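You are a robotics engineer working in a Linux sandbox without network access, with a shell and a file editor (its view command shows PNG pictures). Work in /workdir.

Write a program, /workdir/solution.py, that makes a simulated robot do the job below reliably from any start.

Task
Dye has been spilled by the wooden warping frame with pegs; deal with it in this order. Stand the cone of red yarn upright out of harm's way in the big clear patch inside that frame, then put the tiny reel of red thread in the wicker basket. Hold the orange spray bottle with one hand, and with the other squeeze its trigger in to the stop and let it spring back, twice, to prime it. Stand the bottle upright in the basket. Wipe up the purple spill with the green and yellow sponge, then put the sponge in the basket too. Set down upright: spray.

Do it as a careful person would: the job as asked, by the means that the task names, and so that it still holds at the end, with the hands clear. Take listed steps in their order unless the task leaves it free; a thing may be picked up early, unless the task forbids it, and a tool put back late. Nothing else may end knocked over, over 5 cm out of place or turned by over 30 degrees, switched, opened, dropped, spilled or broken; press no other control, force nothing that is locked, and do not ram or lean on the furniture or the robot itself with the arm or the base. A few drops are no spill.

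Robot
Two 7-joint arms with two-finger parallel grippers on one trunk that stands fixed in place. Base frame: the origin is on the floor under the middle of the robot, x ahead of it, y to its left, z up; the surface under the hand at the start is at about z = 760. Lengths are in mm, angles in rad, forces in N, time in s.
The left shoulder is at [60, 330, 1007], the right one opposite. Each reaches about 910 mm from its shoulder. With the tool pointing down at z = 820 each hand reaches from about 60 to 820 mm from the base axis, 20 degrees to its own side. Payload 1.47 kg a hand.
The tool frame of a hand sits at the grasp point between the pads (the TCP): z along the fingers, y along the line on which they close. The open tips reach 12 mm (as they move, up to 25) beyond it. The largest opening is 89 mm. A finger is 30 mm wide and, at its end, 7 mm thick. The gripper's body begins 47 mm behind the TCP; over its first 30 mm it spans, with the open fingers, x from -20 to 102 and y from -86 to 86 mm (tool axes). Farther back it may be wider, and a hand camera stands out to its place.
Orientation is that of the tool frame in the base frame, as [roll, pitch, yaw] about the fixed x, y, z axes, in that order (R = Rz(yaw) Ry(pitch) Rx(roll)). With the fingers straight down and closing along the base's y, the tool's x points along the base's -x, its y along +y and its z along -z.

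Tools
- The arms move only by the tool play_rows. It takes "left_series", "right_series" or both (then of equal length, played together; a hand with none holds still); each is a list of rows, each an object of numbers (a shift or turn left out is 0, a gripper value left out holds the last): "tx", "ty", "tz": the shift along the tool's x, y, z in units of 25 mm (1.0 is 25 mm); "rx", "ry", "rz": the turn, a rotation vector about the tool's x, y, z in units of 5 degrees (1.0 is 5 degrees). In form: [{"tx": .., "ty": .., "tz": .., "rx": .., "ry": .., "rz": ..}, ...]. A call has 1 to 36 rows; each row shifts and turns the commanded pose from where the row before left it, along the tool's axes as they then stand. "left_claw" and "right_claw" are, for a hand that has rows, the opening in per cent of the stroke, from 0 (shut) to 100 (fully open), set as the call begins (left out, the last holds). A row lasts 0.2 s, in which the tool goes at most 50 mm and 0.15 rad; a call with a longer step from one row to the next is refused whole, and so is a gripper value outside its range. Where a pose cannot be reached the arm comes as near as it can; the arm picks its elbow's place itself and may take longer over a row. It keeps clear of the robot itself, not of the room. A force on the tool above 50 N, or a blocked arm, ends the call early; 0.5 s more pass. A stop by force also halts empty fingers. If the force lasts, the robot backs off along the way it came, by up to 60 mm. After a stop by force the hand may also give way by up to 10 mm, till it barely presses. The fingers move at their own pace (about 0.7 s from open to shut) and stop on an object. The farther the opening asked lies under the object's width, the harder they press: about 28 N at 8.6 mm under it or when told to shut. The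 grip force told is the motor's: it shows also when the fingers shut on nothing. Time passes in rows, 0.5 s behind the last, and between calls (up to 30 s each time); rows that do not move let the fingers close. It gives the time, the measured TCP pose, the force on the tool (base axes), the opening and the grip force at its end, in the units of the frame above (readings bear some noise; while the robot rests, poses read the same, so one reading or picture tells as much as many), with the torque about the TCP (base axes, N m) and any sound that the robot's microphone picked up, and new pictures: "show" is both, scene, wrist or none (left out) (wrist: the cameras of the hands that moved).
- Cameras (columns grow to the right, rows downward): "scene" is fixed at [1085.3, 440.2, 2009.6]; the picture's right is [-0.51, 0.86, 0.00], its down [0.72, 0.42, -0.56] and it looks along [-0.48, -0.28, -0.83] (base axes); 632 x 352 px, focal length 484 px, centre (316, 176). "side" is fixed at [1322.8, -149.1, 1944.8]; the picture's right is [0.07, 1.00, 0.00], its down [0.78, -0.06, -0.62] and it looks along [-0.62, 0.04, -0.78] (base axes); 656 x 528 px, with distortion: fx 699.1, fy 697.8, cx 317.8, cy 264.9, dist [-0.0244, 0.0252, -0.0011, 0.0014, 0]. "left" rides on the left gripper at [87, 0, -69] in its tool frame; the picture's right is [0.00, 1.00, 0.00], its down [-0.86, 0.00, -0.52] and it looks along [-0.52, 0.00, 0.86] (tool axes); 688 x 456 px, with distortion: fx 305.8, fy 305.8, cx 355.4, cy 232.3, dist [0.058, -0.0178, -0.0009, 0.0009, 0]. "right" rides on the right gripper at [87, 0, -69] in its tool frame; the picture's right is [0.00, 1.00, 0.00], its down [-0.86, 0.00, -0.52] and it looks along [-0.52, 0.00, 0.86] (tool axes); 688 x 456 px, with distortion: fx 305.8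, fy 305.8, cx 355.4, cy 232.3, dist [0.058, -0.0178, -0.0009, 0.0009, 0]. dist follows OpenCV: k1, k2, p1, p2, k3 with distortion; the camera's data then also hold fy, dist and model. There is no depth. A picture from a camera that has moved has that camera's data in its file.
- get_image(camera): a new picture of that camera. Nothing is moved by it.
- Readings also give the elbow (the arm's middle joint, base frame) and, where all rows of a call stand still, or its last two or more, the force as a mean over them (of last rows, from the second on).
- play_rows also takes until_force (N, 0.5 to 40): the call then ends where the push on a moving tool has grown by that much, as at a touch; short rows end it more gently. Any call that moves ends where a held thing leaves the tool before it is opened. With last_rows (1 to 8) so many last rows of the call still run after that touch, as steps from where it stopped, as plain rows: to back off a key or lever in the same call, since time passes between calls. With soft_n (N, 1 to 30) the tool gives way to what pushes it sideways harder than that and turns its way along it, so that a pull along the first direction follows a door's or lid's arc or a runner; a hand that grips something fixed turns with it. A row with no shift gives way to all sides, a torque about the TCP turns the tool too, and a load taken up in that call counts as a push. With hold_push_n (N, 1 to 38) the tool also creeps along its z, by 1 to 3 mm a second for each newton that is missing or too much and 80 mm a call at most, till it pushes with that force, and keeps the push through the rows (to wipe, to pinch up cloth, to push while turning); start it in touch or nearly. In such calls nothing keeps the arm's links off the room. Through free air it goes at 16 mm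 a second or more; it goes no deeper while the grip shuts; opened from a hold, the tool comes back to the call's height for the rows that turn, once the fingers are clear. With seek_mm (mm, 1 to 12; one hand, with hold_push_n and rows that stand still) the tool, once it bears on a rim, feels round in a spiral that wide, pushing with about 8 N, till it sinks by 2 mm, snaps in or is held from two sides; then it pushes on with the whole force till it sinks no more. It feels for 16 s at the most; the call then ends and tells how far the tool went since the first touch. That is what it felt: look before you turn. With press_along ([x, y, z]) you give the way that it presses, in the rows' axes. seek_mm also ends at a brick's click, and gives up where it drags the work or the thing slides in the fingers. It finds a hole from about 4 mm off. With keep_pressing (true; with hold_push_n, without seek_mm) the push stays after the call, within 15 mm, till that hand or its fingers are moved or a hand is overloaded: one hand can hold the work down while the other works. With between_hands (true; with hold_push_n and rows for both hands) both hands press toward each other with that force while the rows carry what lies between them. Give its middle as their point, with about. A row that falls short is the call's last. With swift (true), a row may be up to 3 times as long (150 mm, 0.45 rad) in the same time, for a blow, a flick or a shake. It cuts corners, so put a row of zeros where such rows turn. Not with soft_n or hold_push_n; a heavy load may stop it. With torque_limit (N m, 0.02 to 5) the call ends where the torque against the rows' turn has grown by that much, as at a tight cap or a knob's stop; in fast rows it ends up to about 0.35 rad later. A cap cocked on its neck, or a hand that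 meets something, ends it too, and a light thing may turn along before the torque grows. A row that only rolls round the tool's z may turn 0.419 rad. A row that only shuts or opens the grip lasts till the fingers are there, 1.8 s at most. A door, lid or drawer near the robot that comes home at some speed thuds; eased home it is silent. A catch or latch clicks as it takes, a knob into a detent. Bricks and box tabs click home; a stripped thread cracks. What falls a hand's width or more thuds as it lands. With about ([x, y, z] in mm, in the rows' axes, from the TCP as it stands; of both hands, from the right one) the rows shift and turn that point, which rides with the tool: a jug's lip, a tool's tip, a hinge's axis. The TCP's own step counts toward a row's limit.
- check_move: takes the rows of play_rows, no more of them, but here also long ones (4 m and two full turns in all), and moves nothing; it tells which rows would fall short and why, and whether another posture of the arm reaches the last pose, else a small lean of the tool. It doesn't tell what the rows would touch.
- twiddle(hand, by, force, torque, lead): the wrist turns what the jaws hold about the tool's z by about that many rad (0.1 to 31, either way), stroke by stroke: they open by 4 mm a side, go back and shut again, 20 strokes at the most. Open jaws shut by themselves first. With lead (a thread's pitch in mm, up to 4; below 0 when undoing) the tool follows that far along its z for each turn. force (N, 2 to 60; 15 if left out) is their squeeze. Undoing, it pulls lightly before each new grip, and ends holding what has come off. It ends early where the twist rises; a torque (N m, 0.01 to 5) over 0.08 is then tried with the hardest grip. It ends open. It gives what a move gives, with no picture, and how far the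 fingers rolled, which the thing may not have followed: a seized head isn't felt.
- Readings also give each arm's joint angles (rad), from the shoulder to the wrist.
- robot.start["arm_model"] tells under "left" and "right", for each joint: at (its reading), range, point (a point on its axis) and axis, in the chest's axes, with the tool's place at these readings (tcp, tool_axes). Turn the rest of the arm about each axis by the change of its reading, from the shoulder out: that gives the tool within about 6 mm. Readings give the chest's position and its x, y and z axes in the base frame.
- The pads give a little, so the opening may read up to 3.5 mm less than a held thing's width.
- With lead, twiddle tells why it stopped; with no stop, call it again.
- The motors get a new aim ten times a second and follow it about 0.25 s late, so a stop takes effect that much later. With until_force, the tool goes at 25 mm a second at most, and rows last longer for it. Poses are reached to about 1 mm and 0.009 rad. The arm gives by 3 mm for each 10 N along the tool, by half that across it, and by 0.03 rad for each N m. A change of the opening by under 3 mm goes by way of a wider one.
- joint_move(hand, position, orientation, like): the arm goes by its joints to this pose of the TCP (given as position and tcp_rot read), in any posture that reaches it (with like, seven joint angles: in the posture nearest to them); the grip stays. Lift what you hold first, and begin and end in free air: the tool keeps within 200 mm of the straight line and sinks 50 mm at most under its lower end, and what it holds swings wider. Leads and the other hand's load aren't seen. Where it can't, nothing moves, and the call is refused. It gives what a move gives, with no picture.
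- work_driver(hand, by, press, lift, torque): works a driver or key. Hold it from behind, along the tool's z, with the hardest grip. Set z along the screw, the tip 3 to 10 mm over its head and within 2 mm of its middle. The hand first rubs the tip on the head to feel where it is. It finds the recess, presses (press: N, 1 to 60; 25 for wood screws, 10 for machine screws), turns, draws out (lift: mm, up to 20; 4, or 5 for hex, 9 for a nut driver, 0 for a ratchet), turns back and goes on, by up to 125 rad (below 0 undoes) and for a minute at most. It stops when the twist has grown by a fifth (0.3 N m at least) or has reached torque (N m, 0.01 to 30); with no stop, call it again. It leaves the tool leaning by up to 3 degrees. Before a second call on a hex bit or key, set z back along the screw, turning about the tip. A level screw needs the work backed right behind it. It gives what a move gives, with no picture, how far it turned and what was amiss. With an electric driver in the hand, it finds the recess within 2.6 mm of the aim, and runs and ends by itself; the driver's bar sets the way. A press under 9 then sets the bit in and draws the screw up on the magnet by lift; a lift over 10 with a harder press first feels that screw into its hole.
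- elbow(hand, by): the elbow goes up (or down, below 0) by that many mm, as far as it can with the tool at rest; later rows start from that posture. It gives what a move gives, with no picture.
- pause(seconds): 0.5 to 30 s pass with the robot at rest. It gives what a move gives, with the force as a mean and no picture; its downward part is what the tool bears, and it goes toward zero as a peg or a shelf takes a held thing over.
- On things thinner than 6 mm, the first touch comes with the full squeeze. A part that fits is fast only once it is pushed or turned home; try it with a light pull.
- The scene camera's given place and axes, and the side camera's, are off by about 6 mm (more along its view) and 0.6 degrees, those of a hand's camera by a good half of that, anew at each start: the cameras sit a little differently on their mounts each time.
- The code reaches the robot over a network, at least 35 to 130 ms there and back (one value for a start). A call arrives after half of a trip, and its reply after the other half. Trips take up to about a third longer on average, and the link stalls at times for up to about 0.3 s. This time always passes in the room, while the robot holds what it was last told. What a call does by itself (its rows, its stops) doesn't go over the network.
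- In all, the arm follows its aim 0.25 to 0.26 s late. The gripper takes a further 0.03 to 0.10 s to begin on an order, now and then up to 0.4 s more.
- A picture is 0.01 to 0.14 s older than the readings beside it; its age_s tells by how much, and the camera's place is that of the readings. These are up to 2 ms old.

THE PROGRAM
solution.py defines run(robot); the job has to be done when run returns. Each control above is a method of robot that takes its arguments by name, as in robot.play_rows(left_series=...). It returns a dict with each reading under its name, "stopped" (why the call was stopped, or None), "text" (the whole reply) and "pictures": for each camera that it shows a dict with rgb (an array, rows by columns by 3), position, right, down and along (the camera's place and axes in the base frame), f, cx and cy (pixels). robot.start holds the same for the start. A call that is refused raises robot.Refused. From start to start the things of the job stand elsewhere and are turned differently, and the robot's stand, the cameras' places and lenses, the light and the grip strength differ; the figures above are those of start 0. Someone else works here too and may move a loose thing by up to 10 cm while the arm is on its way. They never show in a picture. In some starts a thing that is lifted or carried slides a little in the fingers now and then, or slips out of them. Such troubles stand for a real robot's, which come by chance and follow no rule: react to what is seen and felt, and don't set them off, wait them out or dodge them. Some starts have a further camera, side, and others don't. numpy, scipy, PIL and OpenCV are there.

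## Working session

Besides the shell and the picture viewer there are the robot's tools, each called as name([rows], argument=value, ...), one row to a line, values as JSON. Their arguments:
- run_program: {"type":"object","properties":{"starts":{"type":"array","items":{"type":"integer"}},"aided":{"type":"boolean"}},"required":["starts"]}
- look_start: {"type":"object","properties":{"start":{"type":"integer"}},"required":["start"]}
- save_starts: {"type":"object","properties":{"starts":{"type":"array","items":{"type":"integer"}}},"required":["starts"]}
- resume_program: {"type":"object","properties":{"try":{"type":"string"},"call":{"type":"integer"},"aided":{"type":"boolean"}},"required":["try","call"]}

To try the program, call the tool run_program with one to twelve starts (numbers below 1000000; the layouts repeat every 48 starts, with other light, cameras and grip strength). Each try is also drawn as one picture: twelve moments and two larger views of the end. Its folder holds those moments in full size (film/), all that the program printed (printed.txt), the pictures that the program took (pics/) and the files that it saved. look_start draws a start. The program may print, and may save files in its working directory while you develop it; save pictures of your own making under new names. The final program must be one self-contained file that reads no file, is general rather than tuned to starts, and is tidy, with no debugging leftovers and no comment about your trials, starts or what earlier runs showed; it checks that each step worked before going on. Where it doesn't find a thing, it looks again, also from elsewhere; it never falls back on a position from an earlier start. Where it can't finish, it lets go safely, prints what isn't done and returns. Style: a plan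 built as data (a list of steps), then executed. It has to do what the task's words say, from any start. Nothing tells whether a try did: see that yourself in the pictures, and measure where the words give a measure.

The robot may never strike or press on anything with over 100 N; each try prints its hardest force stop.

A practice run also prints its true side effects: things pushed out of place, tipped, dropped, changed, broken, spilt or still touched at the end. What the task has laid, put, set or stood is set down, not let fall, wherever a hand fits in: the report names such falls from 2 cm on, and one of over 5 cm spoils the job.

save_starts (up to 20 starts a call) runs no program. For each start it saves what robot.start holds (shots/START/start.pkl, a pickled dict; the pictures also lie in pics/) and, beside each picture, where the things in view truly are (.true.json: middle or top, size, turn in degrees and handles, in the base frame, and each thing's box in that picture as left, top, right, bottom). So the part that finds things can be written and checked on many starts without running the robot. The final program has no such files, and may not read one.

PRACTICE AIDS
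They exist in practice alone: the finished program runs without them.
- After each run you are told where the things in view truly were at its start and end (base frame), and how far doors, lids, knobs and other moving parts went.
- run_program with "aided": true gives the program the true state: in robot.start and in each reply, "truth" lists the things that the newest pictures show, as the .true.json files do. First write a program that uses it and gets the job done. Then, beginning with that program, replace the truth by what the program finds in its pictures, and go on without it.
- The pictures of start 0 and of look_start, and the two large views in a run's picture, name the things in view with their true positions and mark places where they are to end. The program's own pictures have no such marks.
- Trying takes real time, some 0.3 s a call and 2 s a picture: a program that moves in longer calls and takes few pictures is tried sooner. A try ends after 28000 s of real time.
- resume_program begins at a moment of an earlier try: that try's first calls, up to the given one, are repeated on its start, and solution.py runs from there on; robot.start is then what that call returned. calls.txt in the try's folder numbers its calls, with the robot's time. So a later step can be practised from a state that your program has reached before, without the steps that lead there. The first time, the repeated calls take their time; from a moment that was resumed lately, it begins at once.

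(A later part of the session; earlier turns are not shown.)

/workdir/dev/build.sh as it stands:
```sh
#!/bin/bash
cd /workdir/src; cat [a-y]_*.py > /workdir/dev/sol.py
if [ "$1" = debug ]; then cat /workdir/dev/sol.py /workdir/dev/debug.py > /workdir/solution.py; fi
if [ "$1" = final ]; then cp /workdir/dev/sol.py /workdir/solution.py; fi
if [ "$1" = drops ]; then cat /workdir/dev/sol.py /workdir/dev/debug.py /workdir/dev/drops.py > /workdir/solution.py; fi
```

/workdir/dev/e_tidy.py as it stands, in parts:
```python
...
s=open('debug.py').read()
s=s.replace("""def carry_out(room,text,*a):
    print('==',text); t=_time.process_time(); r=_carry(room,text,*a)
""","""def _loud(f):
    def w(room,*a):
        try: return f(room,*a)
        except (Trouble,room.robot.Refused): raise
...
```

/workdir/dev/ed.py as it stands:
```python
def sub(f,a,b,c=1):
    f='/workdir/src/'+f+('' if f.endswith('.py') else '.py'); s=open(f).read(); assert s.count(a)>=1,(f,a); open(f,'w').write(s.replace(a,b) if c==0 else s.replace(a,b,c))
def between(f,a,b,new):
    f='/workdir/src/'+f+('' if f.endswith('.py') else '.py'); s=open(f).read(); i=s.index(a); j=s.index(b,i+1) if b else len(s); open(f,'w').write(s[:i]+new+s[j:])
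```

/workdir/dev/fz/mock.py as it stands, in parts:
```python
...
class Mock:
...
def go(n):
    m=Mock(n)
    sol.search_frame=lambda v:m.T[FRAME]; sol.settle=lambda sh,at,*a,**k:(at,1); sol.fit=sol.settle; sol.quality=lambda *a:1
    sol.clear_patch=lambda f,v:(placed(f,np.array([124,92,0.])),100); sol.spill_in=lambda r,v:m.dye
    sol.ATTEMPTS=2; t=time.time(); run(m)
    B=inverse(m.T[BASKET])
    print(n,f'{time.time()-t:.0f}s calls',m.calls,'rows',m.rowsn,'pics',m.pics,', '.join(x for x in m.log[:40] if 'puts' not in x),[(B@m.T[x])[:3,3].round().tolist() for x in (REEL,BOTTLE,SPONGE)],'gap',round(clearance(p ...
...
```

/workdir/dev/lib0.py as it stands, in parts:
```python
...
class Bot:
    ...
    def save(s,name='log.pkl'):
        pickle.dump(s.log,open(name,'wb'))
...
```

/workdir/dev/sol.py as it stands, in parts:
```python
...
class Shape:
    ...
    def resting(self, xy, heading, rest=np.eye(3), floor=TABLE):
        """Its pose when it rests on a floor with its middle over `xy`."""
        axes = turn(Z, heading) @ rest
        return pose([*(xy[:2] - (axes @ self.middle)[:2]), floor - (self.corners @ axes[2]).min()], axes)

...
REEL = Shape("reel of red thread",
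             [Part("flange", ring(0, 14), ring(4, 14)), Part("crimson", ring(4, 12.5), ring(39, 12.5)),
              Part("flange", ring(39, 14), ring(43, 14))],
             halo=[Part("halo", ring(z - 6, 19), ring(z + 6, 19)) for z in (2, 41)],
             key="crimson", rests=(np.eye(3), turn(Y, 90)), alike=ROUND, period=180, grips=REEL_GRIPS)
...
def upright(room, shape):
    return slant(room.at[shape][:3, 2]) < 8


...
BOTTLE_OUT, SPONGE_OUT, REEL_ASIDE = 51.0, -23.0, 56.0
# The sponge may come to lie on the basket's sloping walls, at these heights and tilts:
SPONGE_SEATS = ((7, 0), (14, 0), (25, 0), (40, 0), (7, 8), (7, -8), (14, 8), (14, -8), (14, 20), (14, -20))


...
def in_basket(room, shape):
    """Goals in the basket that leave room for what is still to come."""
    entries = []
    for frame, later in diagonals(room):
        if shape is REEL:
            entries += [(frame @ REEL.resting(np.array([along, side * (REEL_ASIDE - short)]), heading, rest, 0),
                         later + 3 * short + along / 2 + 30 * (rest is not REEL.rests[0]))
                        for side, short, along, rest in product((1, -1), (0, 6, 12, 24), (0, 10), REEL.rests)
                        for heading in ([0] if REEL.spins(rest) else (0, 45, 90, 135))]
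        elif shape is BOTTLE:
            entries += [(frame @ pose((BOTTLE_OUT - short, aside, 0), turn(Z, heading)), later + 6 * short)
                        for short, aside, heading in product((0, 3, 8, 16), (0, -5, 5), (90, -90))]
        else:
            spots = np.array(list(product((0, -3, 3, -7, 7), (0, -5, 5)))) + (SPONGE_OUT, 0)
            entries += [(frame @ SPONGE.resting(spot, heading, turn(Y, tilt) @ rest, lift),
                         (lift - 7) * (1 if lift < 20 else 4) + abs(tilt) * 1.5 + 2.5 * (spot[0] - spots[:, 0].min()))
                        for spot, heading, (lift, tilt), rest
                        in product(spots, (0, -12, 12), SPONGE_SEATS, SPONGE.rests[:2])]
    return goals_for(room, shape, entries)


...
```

View /workdir/dev/r.png

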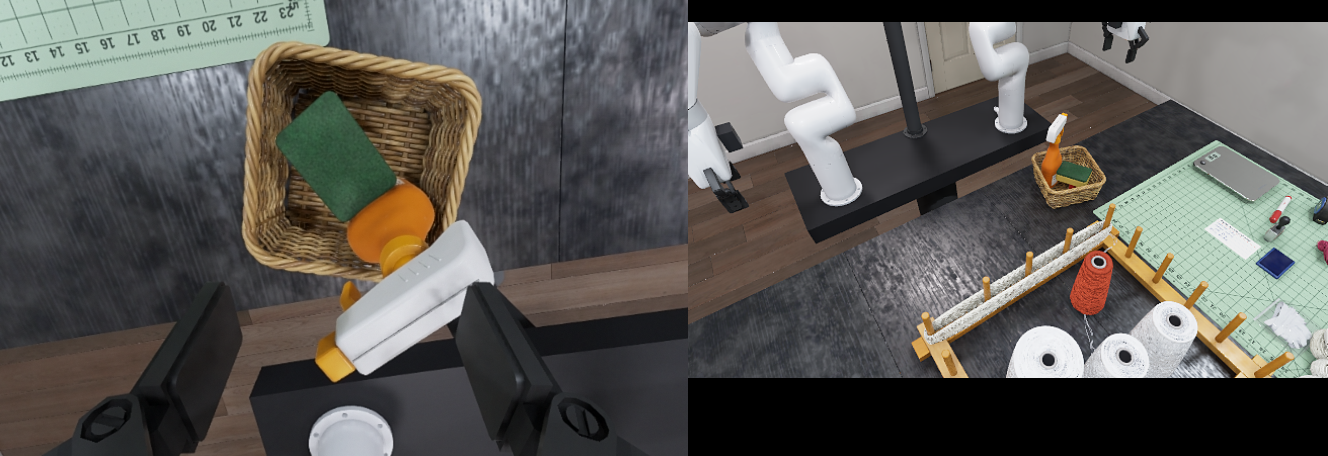

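```bash
cd /workdir/dev; cp -r ../src src_031; cp sol.py final_031.py; grep -hE "^[0-9]+ " m0.txt m1.txt | sed -E 's/^([0-9]+) .*\[\[([^]]*)\].*/\1 \2/' | awk '{gsub(",",""); r=sqrt($2*$2+$3*$3); if (r<52) print $1, r}'; cat > e4.py <<'EOF'
from ed import *
sub('i_steps','''SPONGE_SEATS = ((7, 0), (14, 0), (25, 0), (40, 0), (7, 8), (7, -8), (14, 8), (14, -8), (14, 20), (14, -20))
''','''SPONGE_SEATS = ((7, 0), (14, 0), (25, 0), (40, 0), (47, 0), (7, 8), (7, -8), (14, 8), (14, -8), (14, 20), (14, -20))
''')
sub('i_steps','''# The sponge may come to lie on the basket's sloping walls, at these heights and tilts:''','''# The sponge may come to lie on the basket's sloping walls or on the reel, at these heights and tilts:''')
sub('i_steps','''        if shape is REEL:
            entries +=''','''        if shape is REEL:
            shorts = (0, 6, 12) if upright(room, REEL) else (0, 6, 12, 24)
            entries +=''')
sub('i_steps','product((1, -1), (0, 6, 12, 24), (0, 10), REEL.rests)','product((1, -1), shorts, (0, 10), REEL.rests)')
EOF
PYTHONPATH=. python3 e4.py; bash build.sh debug; cp m0.txt m0_old.txt; cp m1.txt m1_old.txt; (python3 mock.py 0 24 > m0.txt 2>&1 & python3 mock.py 24 48 > m1.txt 2>&1; wait); cat m0.txt m1.txt | grep -c "job is done"; diff <(cat m0_old.txt m1_old.txt | sed -E 's/ [0-9]+s calls/ /') <(cat m0.txt m1.txt | sed -E 's/ [0-9]+s calls/ /') | sed -E 's/!![a-z]+ twist [0-9]+ stretch [0-9]+ at [^]]*\], /!/g' | cut -c1-280
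```

```text
0 49.4975
2 49.4975
8 49.4975
10 49.4975
28 49.4975
35 49.4975
40 43.8406
46 43.8406
48
```

```bash
cd /workdir/dev; grep -n "shorts\|SPONGE_SEATS =" sol.py ../solution.py | cut -c1-170; ls -la m0.txt m1.txt m0_old.txt; grep -h "^19 \|^40 \|^46 " m0.txt m1.txt | sed -E 's/!![a-z]+ twist [0-9]+ stretch [0-9]+ at [^]]*\], /!/g' | cut -c1-300; cat > q42.py <<'EOF'
import sys; sys.argv=sys.argv[:1]
import mock
from mock import *
_init=Mock.__init__
def init(s,n):
    _init(s,n); s.T[REEL]=REEL.resting(np.array([357.,-367]),0)
Mock.__init__=init
go(19)
EOF
python3 q42.py | cut -c1-400
```

```text
sol.py:1445:SPONGE_SEATS = ((7, 0), (14, 0), (25, 0), (40, 0), (47, 0), (7, 8), (7, -8), (14, 8), (14, -8), (14, 20), (14, -20))
sol.py:1470:            shorts = (0, 6, 12) if upright(room, REEL) else (0, 6, 12, 24)
sol.py:1473:                        for side, short, along, rest in product((1, -1), shorts, (0, 10), REEL.rests)
../solution.py:1445:SPONGE_SEATS = ((7, 0), (14, 0), (25, 0), (40, 0), (47, 0), (7, 8), (7, -8), (14, 8), (14, -8), (14, 20), (14, -20))
../solution.py:1470:            shorts = (0, 6, 12) if upright(room, REEL) else (0, 6, 12, 24)
../solution.py:1473:                        for side, short, along, rest in product((1, -1), shorts, (0, 10), REEL.rests)
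-rw-r--r-- 1 agent agent 6243 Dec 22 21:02 m0.txt
-rw-r--r-- 1 agent agent 6243 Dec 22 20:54 m0_old.txt
-rw-r--r-- 1 agent agent 5611 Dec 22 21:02 m1.txt
19 20s calls 123 rows 1089 pics 40 l takes cone(40,0,5), !!!!!!!!!!!l takes reel(50,0,24.5), l takes spra(30,0,7), r takes spon(10,0,16), l takes spon(10,0,25) [[55.0, -55.0, 22.0], [36.0, 36.0, 8.0], [-23.0, -23.0, 14.0]] gap 9 0
40 22s calls 138 rows 1110 pics 45 l takes cone(40,0,5), r takes reel(20,0,15), r takes spra(10,0,7), l takes spra(10,0,7), r takes spon(10,0,16), l takes spon(10,15,25) [[-31.0, 31.0, 8.0], [36.0, 36.0, 8.0], [-17.0, -17.0, 23.0]] gap 9 2
46 15s calls 105 rows 921 pics 35 l takes cone(20,0,5), l takes reel(10,0,15), l takes spra(10,0,7), l takes spon(10,15,25) [[31.0, 31.0, 8.0], [36.0, -36.0, 8.0], [-17.0, 17.0, 23.0]] gap 9 2
The job is done.
19 19s calls 125 rows 1099 pics 40 l takes cone(40,0,5), r takes reel(30,0,15), l takes spra(30,0,7), r takes spon(10,0,16), l takes spon(10,0,25) [[24.0, -38.0, 8.0], [-36.0, -36.0, 8.0], [23.0, 23.0, 14.0]] gap 9 0
```

```bash
cd /workdir/dev; bash build.sh final; cd ..; awk 'length>120{print FILENAME": "FNR}' solution.py; python3 -m pyflakes solution.py 2>/dev/null; python3 -c "import ast;ast.parse(open('solution.py').read())"; wc -l solution.py; grep -n "open(\|pickle\|truth\|print(\|debug\|start [0-9]\|trial\|sleep" solution.py; sed -n 1,77p solution.py; grep -n "#" solution.py | grep -v "# ---" | sed -E 's/^([0-9]+):.*# /\1 /' | cut -c1-130
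```

```text
1773 solution.py
419:            for trial in (best + step * direction, best - step * direction):
420:                value = score(trial)
422:                    best, top = trial, value
1753:            print(f"{text}: {trouble}")
1773:    print("Not done: " + "; ".join(text for text, *_ in PLAN[done:]) if PLAN[done:] else "The job is done.")
"""Deal with a dye spill beside a warping frame, with two arms.

The job is the list PLAN at the end of this file. Things are found by fitting their shapes to the
colours in the scene and hand pictures. Grips and paths are chosen by their clearance to those
shapes. Every step is repeated until the pictures and readings show that it has worked.

Lengths are in mm and angles in degrees. A pose is a 4 x 4 matrix in the base frame.
"""
from contextlib import suppress
from copy import copy
from dataclasses import dataclass
from functools import lru_cache, partial, reduce
from itertools import islice, product, takewhile

import cv2
import numpy as np
from scipy.spatial import ConvexHull
from scipy.spatial.transform import Rotation

TABLE = 760.0
CELL = 2.0  # the spacing of grids
X, Y, Z = np.eye(3)
SIDES = {"left": 1, "right": -1}


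# ---------------------------------------------------------------------------------------- geometry

def pose(position=(0, 0, 0), axes=np.eye(3)):
    matrix = np.eye(4)
    matrix[:3, :3], matrix[:3, 3] = axes, position
    return matrix


def turn(axis, degrees):
    """The rotation matrix about a unit axis."""
    return cv2.Rodrigues(np.radians(degrees) * np.asarray(axis, float))[0]


def shifted(at, by):
    return pose(at[:3, 3] + by, at[:3, :3])


def placed(at, points):
    return points @ at[:3, :3].T + at[:3, 3]


def inverse(at):
    return pose(-at[:3, :3].T @ at[:3, 3], at[:3, :3].T)


def unit(vector):
    return np.asarray(vector, float) / max(np.linalg.norm(vector), 1e-9)


def distance(a, b):
    return float(np.linalg.norm(a[:3, 3] - b[:3, 3]))


def angle(a, b):
    """The angle between the orientations of two poses."""
    return float(np.degrees(np.arccos(np.clip((np.sum(a[:3, :3] * b[:3, :3]) - 1) / 2, -1, 1))))


def slant(direction):
    """The angle between a unit direction and straight up."""
    return float(np.degrees(np.arccos(np.clip(direction[2], -1, 1))))


def wrapped(degrees):
    return (degrees + 180) % 360 - 180


def tool_pose(position, heading, tilt):
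    """A hand with its camera toward `heading` and its fingers tilted toward there as well."""
    return pose(position, turn(Z, heading) @ turn(Y, -tilt) @ np.diag([1.0, -1.0, -1.0]))


21 the spacing of grids
135 the line on which the fingers close
136 how far the TCP stays short of the point
137 the opening that is read while the thing is held
138 the opening to come with
139 the opening to go with
140 the opening to ask for
141 the fingers must come and go square to the thing's axis
142 where the fingers point, before they lean about the closing line
152 where it should have a darker surround
153 the colour to search for
154 the ways in which it can lie on a floor
155 the turn on the floor after which it looks the same
156 the same, about its axis
251 Each colour after white balance, as (hues in degrees, saturations, least brightness), in shade and in light.
264 partly of that colour, partly white or black
342 the floor may be as brown, but is smooth
387 matching and all pixels
463 a gap that is wide enough for anything
531 what stands in the frame is taller than its rails, so it is given a wider berth
611 the table glares here and there, but nothing stands where any view sees past to it
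632 at this height an empty hand passes over everything
644 the tool's pose in the thing's frame
682 how often its load could not be brought to a goal
683 whether its load has just slid or touched something
684 whether a click was heard in its latest move
857 from this near, a hand's camera places things well enough to grip them
867 the pose in which each thing was seen last
868 how far away the camera was that gave this pose
869 the things that the latest look showed
870 the things that have fallen since they were held last, and may lean on others
871 the arms and holds that had better not be tried again
872 the goals on the way to which something was met
873 how often the trigger has been squeezed
874 how often the sponge has been brought down on the spill
875 the middle of the frame's clear patch
909 Looking
1041 Moving
1084 how high things are carried over bare table
1085 how far the reel is dragged from what it lies against
1442 The basket just takes all three things. Along the diagonal from the bottle's corner:
1444 The sponge may come to lie on the basket's sloping walls or on the reel, at these heights and tilts:
1502 an opening that lets the trigger all the way out
1595 a longer slide would have been felt
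```

run_program(starts=[259,533,175,176,177,178,179,180,181,182,184,190])

```text
start 259: the program ran to its end; ended at 409 s after 207 calls; force stops 0; side effects: none; picture: runs/032_start259/film.png
truly, at the start (base frame, mm): small yarn cone middle [532.0, 14.0, 847.0], turned 148.0 degrees; space inside the warping board top [800.0, 70.0, 760.0], turned -90.0 degrees; thread spool middle [376.0, -279.0, 781.0], turned 134.0 degrees; wicker basket middle [461.0, 257.0, 805.0], turned 72.0 degrees; stain remover spray middle [440.0, -247.0, 872.0], turned -96.0 degrees; stain remover spray trigger middle [443.0, -216.0, 940.0], turned to -0.0 degrees (shut 0.0, open 20.0); basket top [461.0, 257.0, 768.0], turned 72.0 degrees; sponge middle [382.0, -1.0, 776.0]; taut yarn hank middle [676.0, -50.0, 813.0], turned -90.0 degrees
truly, at the end (base frame, mm): small yarn cone middle [800.0, 95.0, 847.0], turned 149.0 degrees; space inside the warping board top [800.0, 70.0, 760.0], turned -90.0 degrees; thread spool middle [513.0, 277.0, 789.0], turned 74.0 degrees; wicker basket middle [461.0, 257.0, 805.0], turned 72.0 degrees; stain remover spray middle [412.0, 247.0, 880.0], turned -63.0 degrees; stain remover spray trigger middle [398.0, 274.0, 948.0], turned to -0.0 degrees (shut 0.0, open 20.0); basket top [461.0, 257.0, 768.0], turned 72.0 degrees; sponge middle [482.0, 263.0, 812.0]
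truly, parts that move: stain remover spray trigger turns from 0 (shut) to 20 (open) degrees: -0 at the start, -0 to 20 on the way, -0 at the end
The job is done.

start 533: the program ran to its end; ended at 382 s after 196 calls; force stops 0; side effects: none; picture: runs/032_start533/film.png
truly, at the start (base frame, mm): small yarn cone middle [464.0, 99.0, 847.0], turned 164.0 degrees; space inside the warping board top [700.0, 120.0, 760.0], turned -90.0 degrees; thread spool middle [446.0, -178.0, 781.0], turned -61.0 degrees; wicker basket middle [350.0, 308.0, 805.0], turned 165.0 degrees; stain remover spray middle [259.0, -203.0, 782.0], turned -38.0 degrees; stain remover spray trigger middle [194.0, -238.0, 775.0], turned to -0.0 degrees (shut 0.0, open 20.0); basket top [350.0, 308.0, 768.0], turned 165.0 degrees; sponge middle [288.0, 58.0, 776.0]; taut yarn hank middle [576.0, 0.0, 813.0], turned -90.0 degrees
truly, at the end (base frame, mm): small yarn cone middle [680.0, 101.0, 847.0], turned -167.0 degrees; space inside the warping board top [700.0, 120.0, 760.0], turned -90.0 degrees; thread spool middle [378.0, 256.0, 789.0], turned -62.0 degrees; wicker basket middle [350.0, 308.0, 805.0], turned 165.0 degrees; stain remover spray middle [311.0, 274.0, 880.0], turned 120.0 degrees; stain remover spray trigger middle [326.0, 247.0, 948.0], turned to -0.0 degrees (shut 0.0, open 20.0); basket top [350.0, 308.0, 768.0], turned 165.0 degrees; sponge middle [375.0, 322.0, 784.0]; yarn scale tare button middle [544.0, 755.0, 781.0], slid to -0.0 (shut 0.0, open 2.0)
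truly, parts that move: stain remover spray trigger turns from 0 (shut) to 20 (open) degrees: -0 at the start, -0 to 20 on the way, -0 at the end; yarn scale tare button slides from 0 (shut) to 2 (open) mm: -0 at the start, -0 to -0 on the way, -0 at the end
The job is done.

start 175: the program ran to its end; ended at 408 s after 203 calls; force stops 0; side effects: none; picture: runs/032_start175/film.png
truly, at the start (base frame, mm): small yarn cone middle [423.0, 42.0, 847.0], turned 42.0 degrees; space inside the warping board top [700.0, 70.0, 760.0], turned -90.0 degrees; thread spool middle [231.0, 68.0, 781.0], turned -54.0 degrees; wicker basket middle [325.0, 258.0, 805.0], turned 28.0 degrees; stain remover spray middle [286.0, -226.0, 872.0], turned 30.0 degrees; stain remover spray trigger middle [259.0, -242.0, 940.0], turned to -0.0 degrees (shut 0.0, open 20.0); basket top [325.0, 258.0, 768.0], turned 28.0 degrees; sponge middle [291.0, -63.0, 776.0]; taut yarn hank middle [576.0, -50.0, 813.0], turned -90.0 degrees; yarn snippet middle [688.0, 55.0, 761.0]; yarn end middle [712.0, 82.0, 769.0]; yarn end middle [706.0, 57.0, 770.0]
truly, at the end (base frame, mm): small yarn cone middle [695.0, 59.0, 847.0], turned 53.0 degrees; space inside the warping board top [700.0, 70.0, 760.0], turned -90.0 degrees; thread spool middle [309.0, 200.0, 789.0], turned -42.0 degrees; wicker basket middle [325.0, 258.0, 805.0], turned 28.0 degrees; stain remover spray middle [275.0, 258.0, 880.0], turned 73.0 degrees; stain remover spray trigger middle [266.0, 229.0, 948.0], turned to -0.0 degrees (shut 0.0, open 20.0); basket top [325.0, 258.0, 768.0], turned 28.0 degrees; sponge middle [351.0, 250.0, 784.0]; yarn scale tare button middle [544.0, 705.0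, 781.0], slid to -0.0 (shut 0.0, open 2.0)
truly, parts that move: stain remover spray trigger turns from 0 (shut) to 20 (open) degrees: -0 at the start, -0 to 20 on the way, -0 at the end; yarn scale tare button slides from 0 (shut) to 2 (open) mm: -0 at the start, -0 to -0 on the way, -0 at the end
stand the cone of red yarn in the frame's clear patch: the cone of red yarn touched something on its way
The job is done.

start 176: the program ran to its end; ended at 441 s after 228 calls; force stops 0; side effects: none; picture: runs/032_start176/film.png
truly, at the start (base frame, mm): small yarn cone middle [526.0, 26.0, 847.0], turned 103.0 degrees; space inside the warping board top [800.0, 70.0, 760.0], turned -90.0 degrees; thread spool middle [390.0, -122.0, 781.0], turned 112.0 degrees; wicker basket middle [410.0, 216.0, 805.0], turned 167.0 degrees; stain remover spray middle [401.0, -407.0, 872.0], turned 159.0 degrees; stain remover spray trigger middle [429.0, -418.0, 940.0], turned to -0.0 degrees (shut 0.0, open 20.0); basket top [410.0, 216.0, 768.0], turned 167.0 degrees; sponge middle [399.0, 15.0, 776.0]; taut yarn hank middle [676.0, -50.0, 813.0], turned -90.0 degrees
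truly, at the end (base frame, mm): small yarn cone middle [793.0, 43.0, 847.0], turned 118.0 degrees; space inside the warping board top [800.0, 70.0, 760.0], turned -90.0 degrees; thread spool middle [436.0, 163.0, 789.0], turned 113.0 degrees; wicker basket middle [408.0, 214.0, 805.0], turned 168.0 degrees; stain remover spray middle [368.0, 178.0, 880.0], turned 123.0 degrees; stain remover spray trigger middle [385.0, 153.0, 948.0], turned to -0.0 degrees (shut 0.0, open 20.0); basket top [408.0, 214.0, 768.0], turned 168.0 degrees; sponge middle [431.0, 228.0, 784.0]
truly, parts that move: stain remover spray trigger turns from 0 (shut) to 20 (open) degrees: -0 at the start, -0 to 20 on the way, -0 at the end
prime the spray bottle: the spray bottle slid in the fingers
The job is done.

start 177: the program ran to its end; ended at 373 s after 193 calls; force stops 0; side effects: none; picture: runs/032_start177/film.png
truly, at the start (base frame, mm): small yarn cone middle [427.0, 54.0, 847.0], turned -97.0 degrees; space inside the warping board top [700.0, 70.0, 760.0], turned -90.0 degrees; thread spool middle [292.0, -59.0, 781.0], turned 115.0 degrees; wicker basket middle [360.0, 230.0, 805.0], turned -90.0 degrees; stain remover spray middle [361.0, -327.0, 872.0], turned 121.0 degrees; stain remover spray trigger middle [377.0, -354.0, 940.0], turned to -0.0 degrees (shut 0.0, open 20.0); basket top [360.0, 230.0, 768.0], turned -90.0 degrees; sponge middle [326.0, 73.0, 776.0]; taut yarn hank middle [576.0, -50.0, 813.0], turned -90.0 degrees
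truly, at the end (base frame, mm): small yarn cone middle [676.0, 58.0, 847.0], turned -94.0 degrees; space inside the warping board top [700.0, 70.0, 760.0], turned -90.0 degrees; thread spool middle [323.0, 184.0, 789.0], turned 157.0 degrees; wicker basket middle [360.0, 230.0, 805.0], turned -90.0 degrees; stain remover spray middle [318.0, 253.0, 880.0], turned 45.0 degrees; stain remover spray trigger middle [297.0, 232.0, 948.0], turned to -0.0 degrees (shut 0.0, open 20.0); basket top [360.0, 230.0, 768.0], turned -90.0 degrees; sponge middle [377.0, 209.0, 784.0]; yarn scale tare button middle [544.0, 705.0, 781.0], slid to -0.0 (shut 0.0, open 2.0)
truly, parts that move: stain remover spray trigger turns from 0 (shut) to 20 (open) degrees: -0 at the start, -0 to 20 on the way, -0 at the end; yarn scale tare button slides from 0 (shut) to 2 (open) mm: -0 at the start, -0 to -0 on the way, -0 at the end
The job is done.

start 178: the program ran to its end; ended at 382 s after 192 calls; force stops 0; side effects: none; picture: runs/032_start178/film.png
truly, at the start (base frame, mm): small yarn cone middle [507.0, 20.0, 847.0], turned -112.0 degrees; space inside the warping board top [800.0, 70.0, 760.0], turned -90.0 degrees; thread spool middle [468.0, -331.0, 781.0], turned 63.0 degrees; wicker basket middle [381.0, 218.0, 805.0], turned 88.0 degrees; stain remover spray middle [556.0, -374.0, 872.0], turned -39.0 degrees; stain remover spray trigger middle [533.0, -354.0, 940.0], turned to -0.0 degrees (shut 0.0, open 20.0); basket top [381.0, 218.0, 768.0], turned 88.0 degrees; sponge middle [384.0, -39.0, 776.0]
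truly, at the end (base frame, mm): small yarn cone middle [792.0, 53.0, 848.0], turned -97.0 degrees; space inside the warping board top [800.0, 70.0, 760.0], turned -90.0 degrees; thread spool middle [419.0, 257.0, 789.0], turned 166.0 degrees; wicker basket middle [380.0, 218.0, 805.0], turned 88.0 degrees; stain remover spray middle [337.0, 249.0, 880.0], turned 44.0 degrees; stain remover spray trigger middle [315.0, 228.0, 948.0], turned to -0.0 degrees (shut 0.0, open 20.0); basket top [380.0, 218.0, 768.0], turned 88.0 degrees; sponge middle [394.0, 198.0, 784.0]
truly, parts that move: stain remover spray trigger turns from 0 (shut) to 20 (open) degrees: -0 at the start, -0 to 20 on the way, -0 at the end
The job is done.

start 179: the program ran to its end; ended at 365 s after 181 calls; force stops 0; side effects: none; picture: runs/032_start179/film.png
truly, at the start (base frame, mm): small yarn cone middle [475.0, 24.0, 847.0], turned 90.0 degrees; space inside the warping board top [750.0, 70.0, 760.0], turned -90.0 degrees; thread spool middle [309.0, -288.0, 781.0], turned -16.0 degrees; wicker basket middle [354.0, 228.0, 805.0], turned -167.0 degrees; stain remover spray middle [452.0, -379.0, 872.0], turned -30.0 degrees; stain remover spray trigger middle [425.0, -363.0, 940.0], turned to -0.0 degrees (shut 0.0, open 20.0); basket top [354.0, 228.0, 768.0], turned -167.0 degrees; sponge middle [343.0, 35.0, 776.0]; taut yarn hank middle [626.0, -50.0, 813.0], turned -90.0 degrees
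truly, at the end (base frame, mm): small yarn cone middle [745.0, 53.0, 847.0], turned 104.0 degrees; space inside the warping board top [750.0, 70.0, 760.0], turned -90.0 degrees; thread spool middle [383.0, 274.0, 789.0], turned -65.0 degrees; wicker basket middle [354.0, 228.0, 805.0], turned -167.0 degrees; stain remover spray middle [306.0, 248.0, 880.0], turned 57.0 degrees; stain remover spray trigger middle [289.0, 223.0, 948.0], turned to -0.0 degrees (shut 0.0, open 20.0); basket top [354.0, 228.0, 768.0], turned -167.0 degrees; sponge middle [378.0, 214.0, 784.0]
truly, parts that move: stain remover spray trigger turns from 0 (shut) to 20 (open) degrees: -0 at the start, -0 to 20 on the way, -0 at the end
The job is done.

start 180: the program ran to its end; ended at 368 s after 192 calls; force stops 0; side effects: none; picture: runs/032_start180/film.png
truly, at the start (base frame, mm): small yarn cone middle [550.0, 30.0, 847.0], turned -90.0 degrees; space inside the warping board top [800.0, 70.0, 760.0], turned -90.0 degrees; thread spool middle [337.0, -8.0, 781.0], turned 5.0 degrees; wicker basket middle [420.0, 236.0, 805.0], turned -146.0 degrees; stain remover spray middle [399.0, -209.0, 872.0], turned -27.0 degrees; stain remover spray trigger middle [372.0, -195.0, 940.0], turned to -0.0 degrees (shut 0.0, open 20.0); basket top [420.0, 236.0, 768.0], turned -146.0 degrees; sponge middle [427.0, 9.0, 776.0]
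truly, at the end (base frame, mm): small yarn cone middle [799.0, 55.0, 847.0], turned -75.0 degrees; space inside the warping board top [800.0, 70.0, 760.0], turned -90.0 degrees; thread spool middle [413.0, 180.0, 789.0], turned -92.0 degrees; wicker basket middle [420.0, 236.0, 805.0], turned -146.0 degrees; stain remover spray middle [375.0, 256.0, 880.0], turned -100.0 degrees; stain remover spray trigger middle [381.0, 286.0, 948.0], turned to -0.0 degrees (shut 0.0, open 20.0); basket top [420.0, 236.0, 768.0], turned -146.0 degrees; sponge middle [447.0, 231.0, 784.0]
truly, parts that move: stain remover spray trigger turns from 0 (shut) to 20 (open) degrees: -0 at the start, -0 to 20 on the way, -0 at the end
prime the spray bottle: the spray bottle slid in the fingers
The job is done.

start 181: the program ran to its end; ended at 405 s after 200 calls; force stops 0; side effects: none; picture: runs/032_start181/film.png
truly, at the start (base frame, mm): small yarn cone middle [455.0, 35.0, 847.0], turned 68.0 degrees; space inside the warping board top [750.0, 70.0, 760.0], turned -90.0 degrees; thread spool middle [334.0, -257.0, 781.0], turned 175.0 degrees; wicker basket middle [376.0, 251.0, 805.0], turned 80.0 degrees; stain remover spray middle [469.0, -517.0, 872.0], turned 112.0 degrees; stain remover spray trigger middle [481.0, -545.0, 940.0], turned to -0.0 degrees (shut 0.0, open 20.0); basket top [376.0, 251.0, 768.0], turned 80.0 degrees; sponge middle [311.0, 32.0, 776.0]; taut yarn hank middle [626.0, -50.0, 813.0], turned -90.0 degrees
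truly, at the end (base frame, mm): small yarn cone middle [742.0, 53.0, 848.0], turned 84.0 degrees; space inside the warping board top [750.0, 70.0, 760.0], turned -90.0 degrees; thread spool middle [410.0, 205.0, 789.0], turned 180.0 degrees; wicker basket middle [376.0, 251.0, 805.0], turned 80.0 degrees; stain remover spray middle [343.0, 222.0, 880.0], turned 124.0 degrees; stain remover spray trigger middle [360.0, 196.0, 948.0], turned to -0.0 degrees (shut 0.0, open 20.0); basket top [376.0, 251.0, 768.0], turned 80.0 degrees; sponge middle [400.0, 268.0, 785.0]; yarn scale tare button middle [594.0, 705.0, 781.0], slid to -0.0 (shut 0.0, open 2.0)
truly, parts that move: stain remover spray trigger turns from 0 (shut) to 20 (open) degrees: -0 at the start, -0 to 20 on the way, -0 at the end; yarn scale tare button slides from 0 (shut) to 2 (open) mm: -0 at the start, -0 to -0 on the way, -0 at the end
The job is done.

start 182: the program ran to its end; ended at 373 s after 186 calls; force stops 0; side effects: none; picture: runs/032_start182/film.png
truly, at the start (base frame, mm): small yarn cone middle [428.0, 115.0, 847.0], turned -164.0 degrees; space inside the warping board top [700.0, 120.0, 760.0], turned -90.0 degrees; thread spool middle [306.0, -299.0, 781.0], turned -143.0 degrees; wicker basket middle [312.0, 308.0, 805.0], turned 178.0 degrees; stain remover spray middle [314.0, -95.0, 872.0], turned 18.0 degrees; stain remover spray trigger middle [285.0, -104.0, 940.0], turned to -0.0 degrees (shut 0.0, open 20.0); basket top [312.0, 308.0, 768.0], turned 178.0 degrees; sponge middle [294.0, 72.0, 776.0]; taut yarn hank middle [576.0, 0.0, 813.0], turned -90.0 degrees
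truly, at the end (base frame, mm): small yarn cone middle [689.0, 98.0, 848.0], turned -118.0 degrees; space inside the warping board top [700.0, 120.0, 760.0], turned -90.0 degrees; thread spool middle [265.0, 268.0, 789.0], turned 108.0 degrees; wicker basket middle [312.0, 308.0, 805.0], turned 178.0 degrees; stain remover spray middle [270.0, 341.0, 880.0], turned 43.0 degrees; stain remover spray trigger middle [248.0, 320.0, 948.0], turned to -0.0 degrees (shut 0.0, open 20.0); basket top [312.0, 308.0, 768.0], turned 178.0 degrees; sponge middle [332.0, 288.0, 784.0]; yarn scale tare button middle [544.0, 755.0, 781.0], slid to -0.0 (shut 0.0, open 2.0)
truly, parts that move: stain remover spray trigger turns from 0 (shut) to 20 (open) degrees: -0 at the start, -0 to 20 on the way, -0 at the end; yarn scale tare button slides from 0 (shut) to 2 (open) mm: -0 at the start, -0 to -0 on the way, -0 at the end
The job is done.

start 184: the program ran to its end; ended at 851 s after 516 calls; force stops 0; side effects: sponge was laid on the spill, not wiped over it; picture: runs/032_start184/film.png
truly, at the start (base frame, mm): small yarn cone middle [500.0, 54.0, 847.0], turned -151.0 degrees; space inside the warping board top [750.0, 70.0, 760.0], turned -90.0 degrees; thread spool middle [400.0, -312.0, 781.0], turned 158.0 degrees; wicker basket middle [351.0, 260.0, 805.0], turned -179.0 degrees; stain remover spray middle [480.0, -277.0, 872.0], turned 71.0 degrees; stain remover spray trigger middle [470.0, -306.0, 940.0], turned to -0.0 degrees (shut 0.0, open 20.0); basket top [351.0, 260.0, 768.0], turned -179.0 degrees; sponge middle [327.0, 28.0, 776.0]; taut yarn hank middle [626.0, -50.0, 813.0], turned -90.0 degrees
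truly, at the end (base frame, mm): small yarn cone middle [750.0, 57.0, 847.0], turned -136.0 degrees; thread spool middle [384.0, 231.0, 789.0], turned 70.0 degrees; wicker basket middle [351.0, 260.0, 805.0], turned -179.0 degrees; stain remover spray middle [468.0, 15.0, 872.0], turned 0.0 degrees; stain remover spray trigger middle [438.0, 15.0, 940.0], turned to -0.0 degrees (shut 0.0, open 20.0); basket top [351.0, 260.0, 768.0], turned -179.0 degrees; sponge middle [327.0, 28.0, 776.0]; yarn scale tare button middle [594.0, 705.0, 781.0], slid to -0.0 (shut 0.0, open 2.0)
truly, parts that move: stain remover spray trigger turns from 0 (shut) to 20 (open) degrees: -0 at the start, -0 to -0 on the way, -0 at the end; yarn scale tare button slides from 0 (shut) to 2 (open) mm: -0 at the start, -0 to -0 on the way, -0 at the end
prime the spray bottle: the right hand touched something
prime the spray bottle: the right hand touched something
prime the spray bottle: the right hand touched something
prime the spray bottle: the right hand touched something
prime the spray bottle: the right hand touched something
prime the spray bottle: the right hand touched something
prime the spray bottle: the right hand touched something
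prime the spray bottle: the right hand touched something
prime the spray bottle: the right hand touched something
prime the spray bottle: the right hand touched something
prime the spray bottle: the right hand touched something
prime the spray bottle: the right hand touched something
Not done: prime the spray bottle; stand the spray bottle in the basket; wipe up the spill; put the sponge in the basket; see that all is still in place

start 190: the program ran to its end; ended at 335 s after 164 calls; force stops 0; side effects: none; picture: runs/032_start190/film.png
truly, at the start (base frame, mm): small yarn cone middle [457.0, 99.0, 847.0], turned -129.0 degrees; space inside the warping board top [700.0, 120.0, 760.0], turned -90.0 degrees; thread spool middle [327.0, -218.0, 781.0], turned 63.0 degrees; wicker basket middle [310.0, 306.0, 805.0], turned 161.0 degrees; stain remover spray middle [318.0, -120.0, 872.0], turned 167.0 degrees; stain remover spray trigger middle [348.0, -127.0, 940.0], turned to -0.0 degrees (shut 0.0, open 20.0); basket top [310.0, 306.0, 768.0], turned 161.0 degrees; sponge middle [313.0, 83.0, 776.0]; taut yarn hank middle [576.0, 0.0, 813.0], turned -90.0 degrees
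truly, at the end (base frame, mm): small yarn cone middle [678.0, 108.0, 847.0], turned -115.0 degrees; space inside the warping board top [700.0, 120.0, 760.0], turned -90.0 degrees; thread spool middle [284.0, 354.0, 789.0], turned 112.0 degrees; wicker basket middle [310.0, 306.0, 805.0], turned 161.0 degrees; stain remover spray middle [268.0, 274.0, 880.0], turned 117.0 degrees; stain remover spray trigger middle [281.0, 247.0, 948.0], turned to -0.0 degrees (shut 0.0, open 20.0); basket top [310.0, 306.0, 768.0], turned 161.0 degrees; sponge middle [335.0, 318.0, 784.0]
truly, parts that move: stain remover spray trigger turns from 0 (shut) to 20 (open) degrees: -0 at the start, -0 to 20 on the way, -0 at the end; yarn scale tare button slides from 0 (shut) to 2 (open) mm: -0 at the start, -0 to -0 on the way, -0 at the end
The job is done.
```

```bash
cd /workdir/runs/032_start184; sed -n '55,135p' calls.txt | cut -c1-170; ls pics | grep png | sed -n '20,60p' | tr '\n' ' '
```

```text
55 118.2 s get_image
56 119.7 s play_rows
57 120.9 s play_rows
58 121.2 s check_move
59 129.1 s play_rows
60 129.2 s get_image
61 129.7 s check_move
62 131.6 s play_rows
63 133.7 s play_rows
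64 136.3 s play_rows
65 137.6 s play_rows
66 141.2 s play_rows
67 141.4 s get_image
68 146.7 s play_rows
69 146.8 s get_image
70 146.9 s get_image
71 147.1 s get_image
72 148.2 s check_move
73 149.4 s play_rows
74 154.8 s play_rows
75 154.9 s get_image
76 155.8 s play_rows
77 157.6 s play_rows
78 157.7 s get_image
79 160.4 s play_rows
80 160.6 s get_image
81 161.5 s play_rows
82 162.9 s play_rows
83 164.1 s play_rows
84 164.7 s check_move
85 177.6 s play_rows
86 177.8 s get_image
87 178.4 s check_move
88 179.9 s play_rows
89 182.6 s play_rows
90 184.5 s play_rows
91 185.9 s play_rows
92 186.0 s get_image
93 191.3 s play_rows
94 191.4 s check_move
95 192.7 s play_rows
96 196.5 s play_rows
97 196.6 s get_image
98 197.7 s play_rows
99 197.8 s get_image
100 198.8 s check_move
101 199.8 s play_rows
102 201.2 s play_rows
103 201.4 s get_image
104 202.4 s play_rows
105 204.1 s play_rows
106 204.2 s get_image
107 207.0 s play_rows
108 207.1 s get_image
109 208.4 s play_rows
110 209.8 s play_rows
111 211.1 s play_rows
112 217.4 s play_rows
113 218.7 s play_rows
114 223.1 s play_rows
115 223.2 s get_image
116 224.4 s play_rows
117 227.8 s play_rows
118 228.9 s play_rows
119 230.9 s play_rows
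120 231.1 s get_image
121 233.2 s play_rows
122 236.8 s play_rows
123 236.9 s get_image
124 237.1 s get_image
125 237.2 s get_image
126 238.3 s check_move
127 243.6 s play_rows
128 243.7 s get_image
129 244.5 s check_move
130 245.9 s play_rows
131 248.6 s play_rows
132 250.0 s play_rows
133 251.4 s play_rows
134 251.6 s get_image
135 252.4 s check_move
048_right.png 053_right.png 055_right.png 060_right.png 064_right.png 066_right.png 072_right.png 080_right.png 083_scene.png 084_left.png 085_right.png 090_right.png 093_right.png 095_right.png 103_right.png 109_right.png 115_left.png 117_left.png 121_left.png 125_left.png 127_left.png 135_right.png 141_right.png 144_scene.png 145_left.png 146_right.png 149_left.png 156_left.png 160_left.png 163_left.png 165_left.png 174_right.png 179_right.png 182_scene.png 183_left.png 184_right.png 187_left.png 193_left.png 198_left.png 201_left.png 203_left.png 
```

```bash
cd /workdir/dev; python3 - <<'EOF'
from PIL import Image
P='/workdir/runs/032_start184/pics/'
ims=[Image.open(P+n+'.png').convert('RGB') for n in ('127_left','135_right','141_right','174_right')]
w,h=ims[0].size
o=Image.new('RGB',(2*w,2*h))
for i,m in enumerate(ims): o.paste(m,(i%2*w,i//2*h))
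o.save('r.png')
EOF
cat ../runs/032_start184/pics/135_right.json | head -c 600
```

```text
{"position": [412.8, -206.5, 843.4], "right": [-1.0, -0.0025, -0.0008], "down": [0.0006, -0.5196, 0.8545], "along": [-0.0026, 0.8545, 0.5196], "f": 305.8, "cx": 355.4, "cy": 232.3, "fy": 305.8, "dist": [0.058, -0.0178, -0.0009, 0.0009, 0], "model": "radial", "age_s": 0.03}
```

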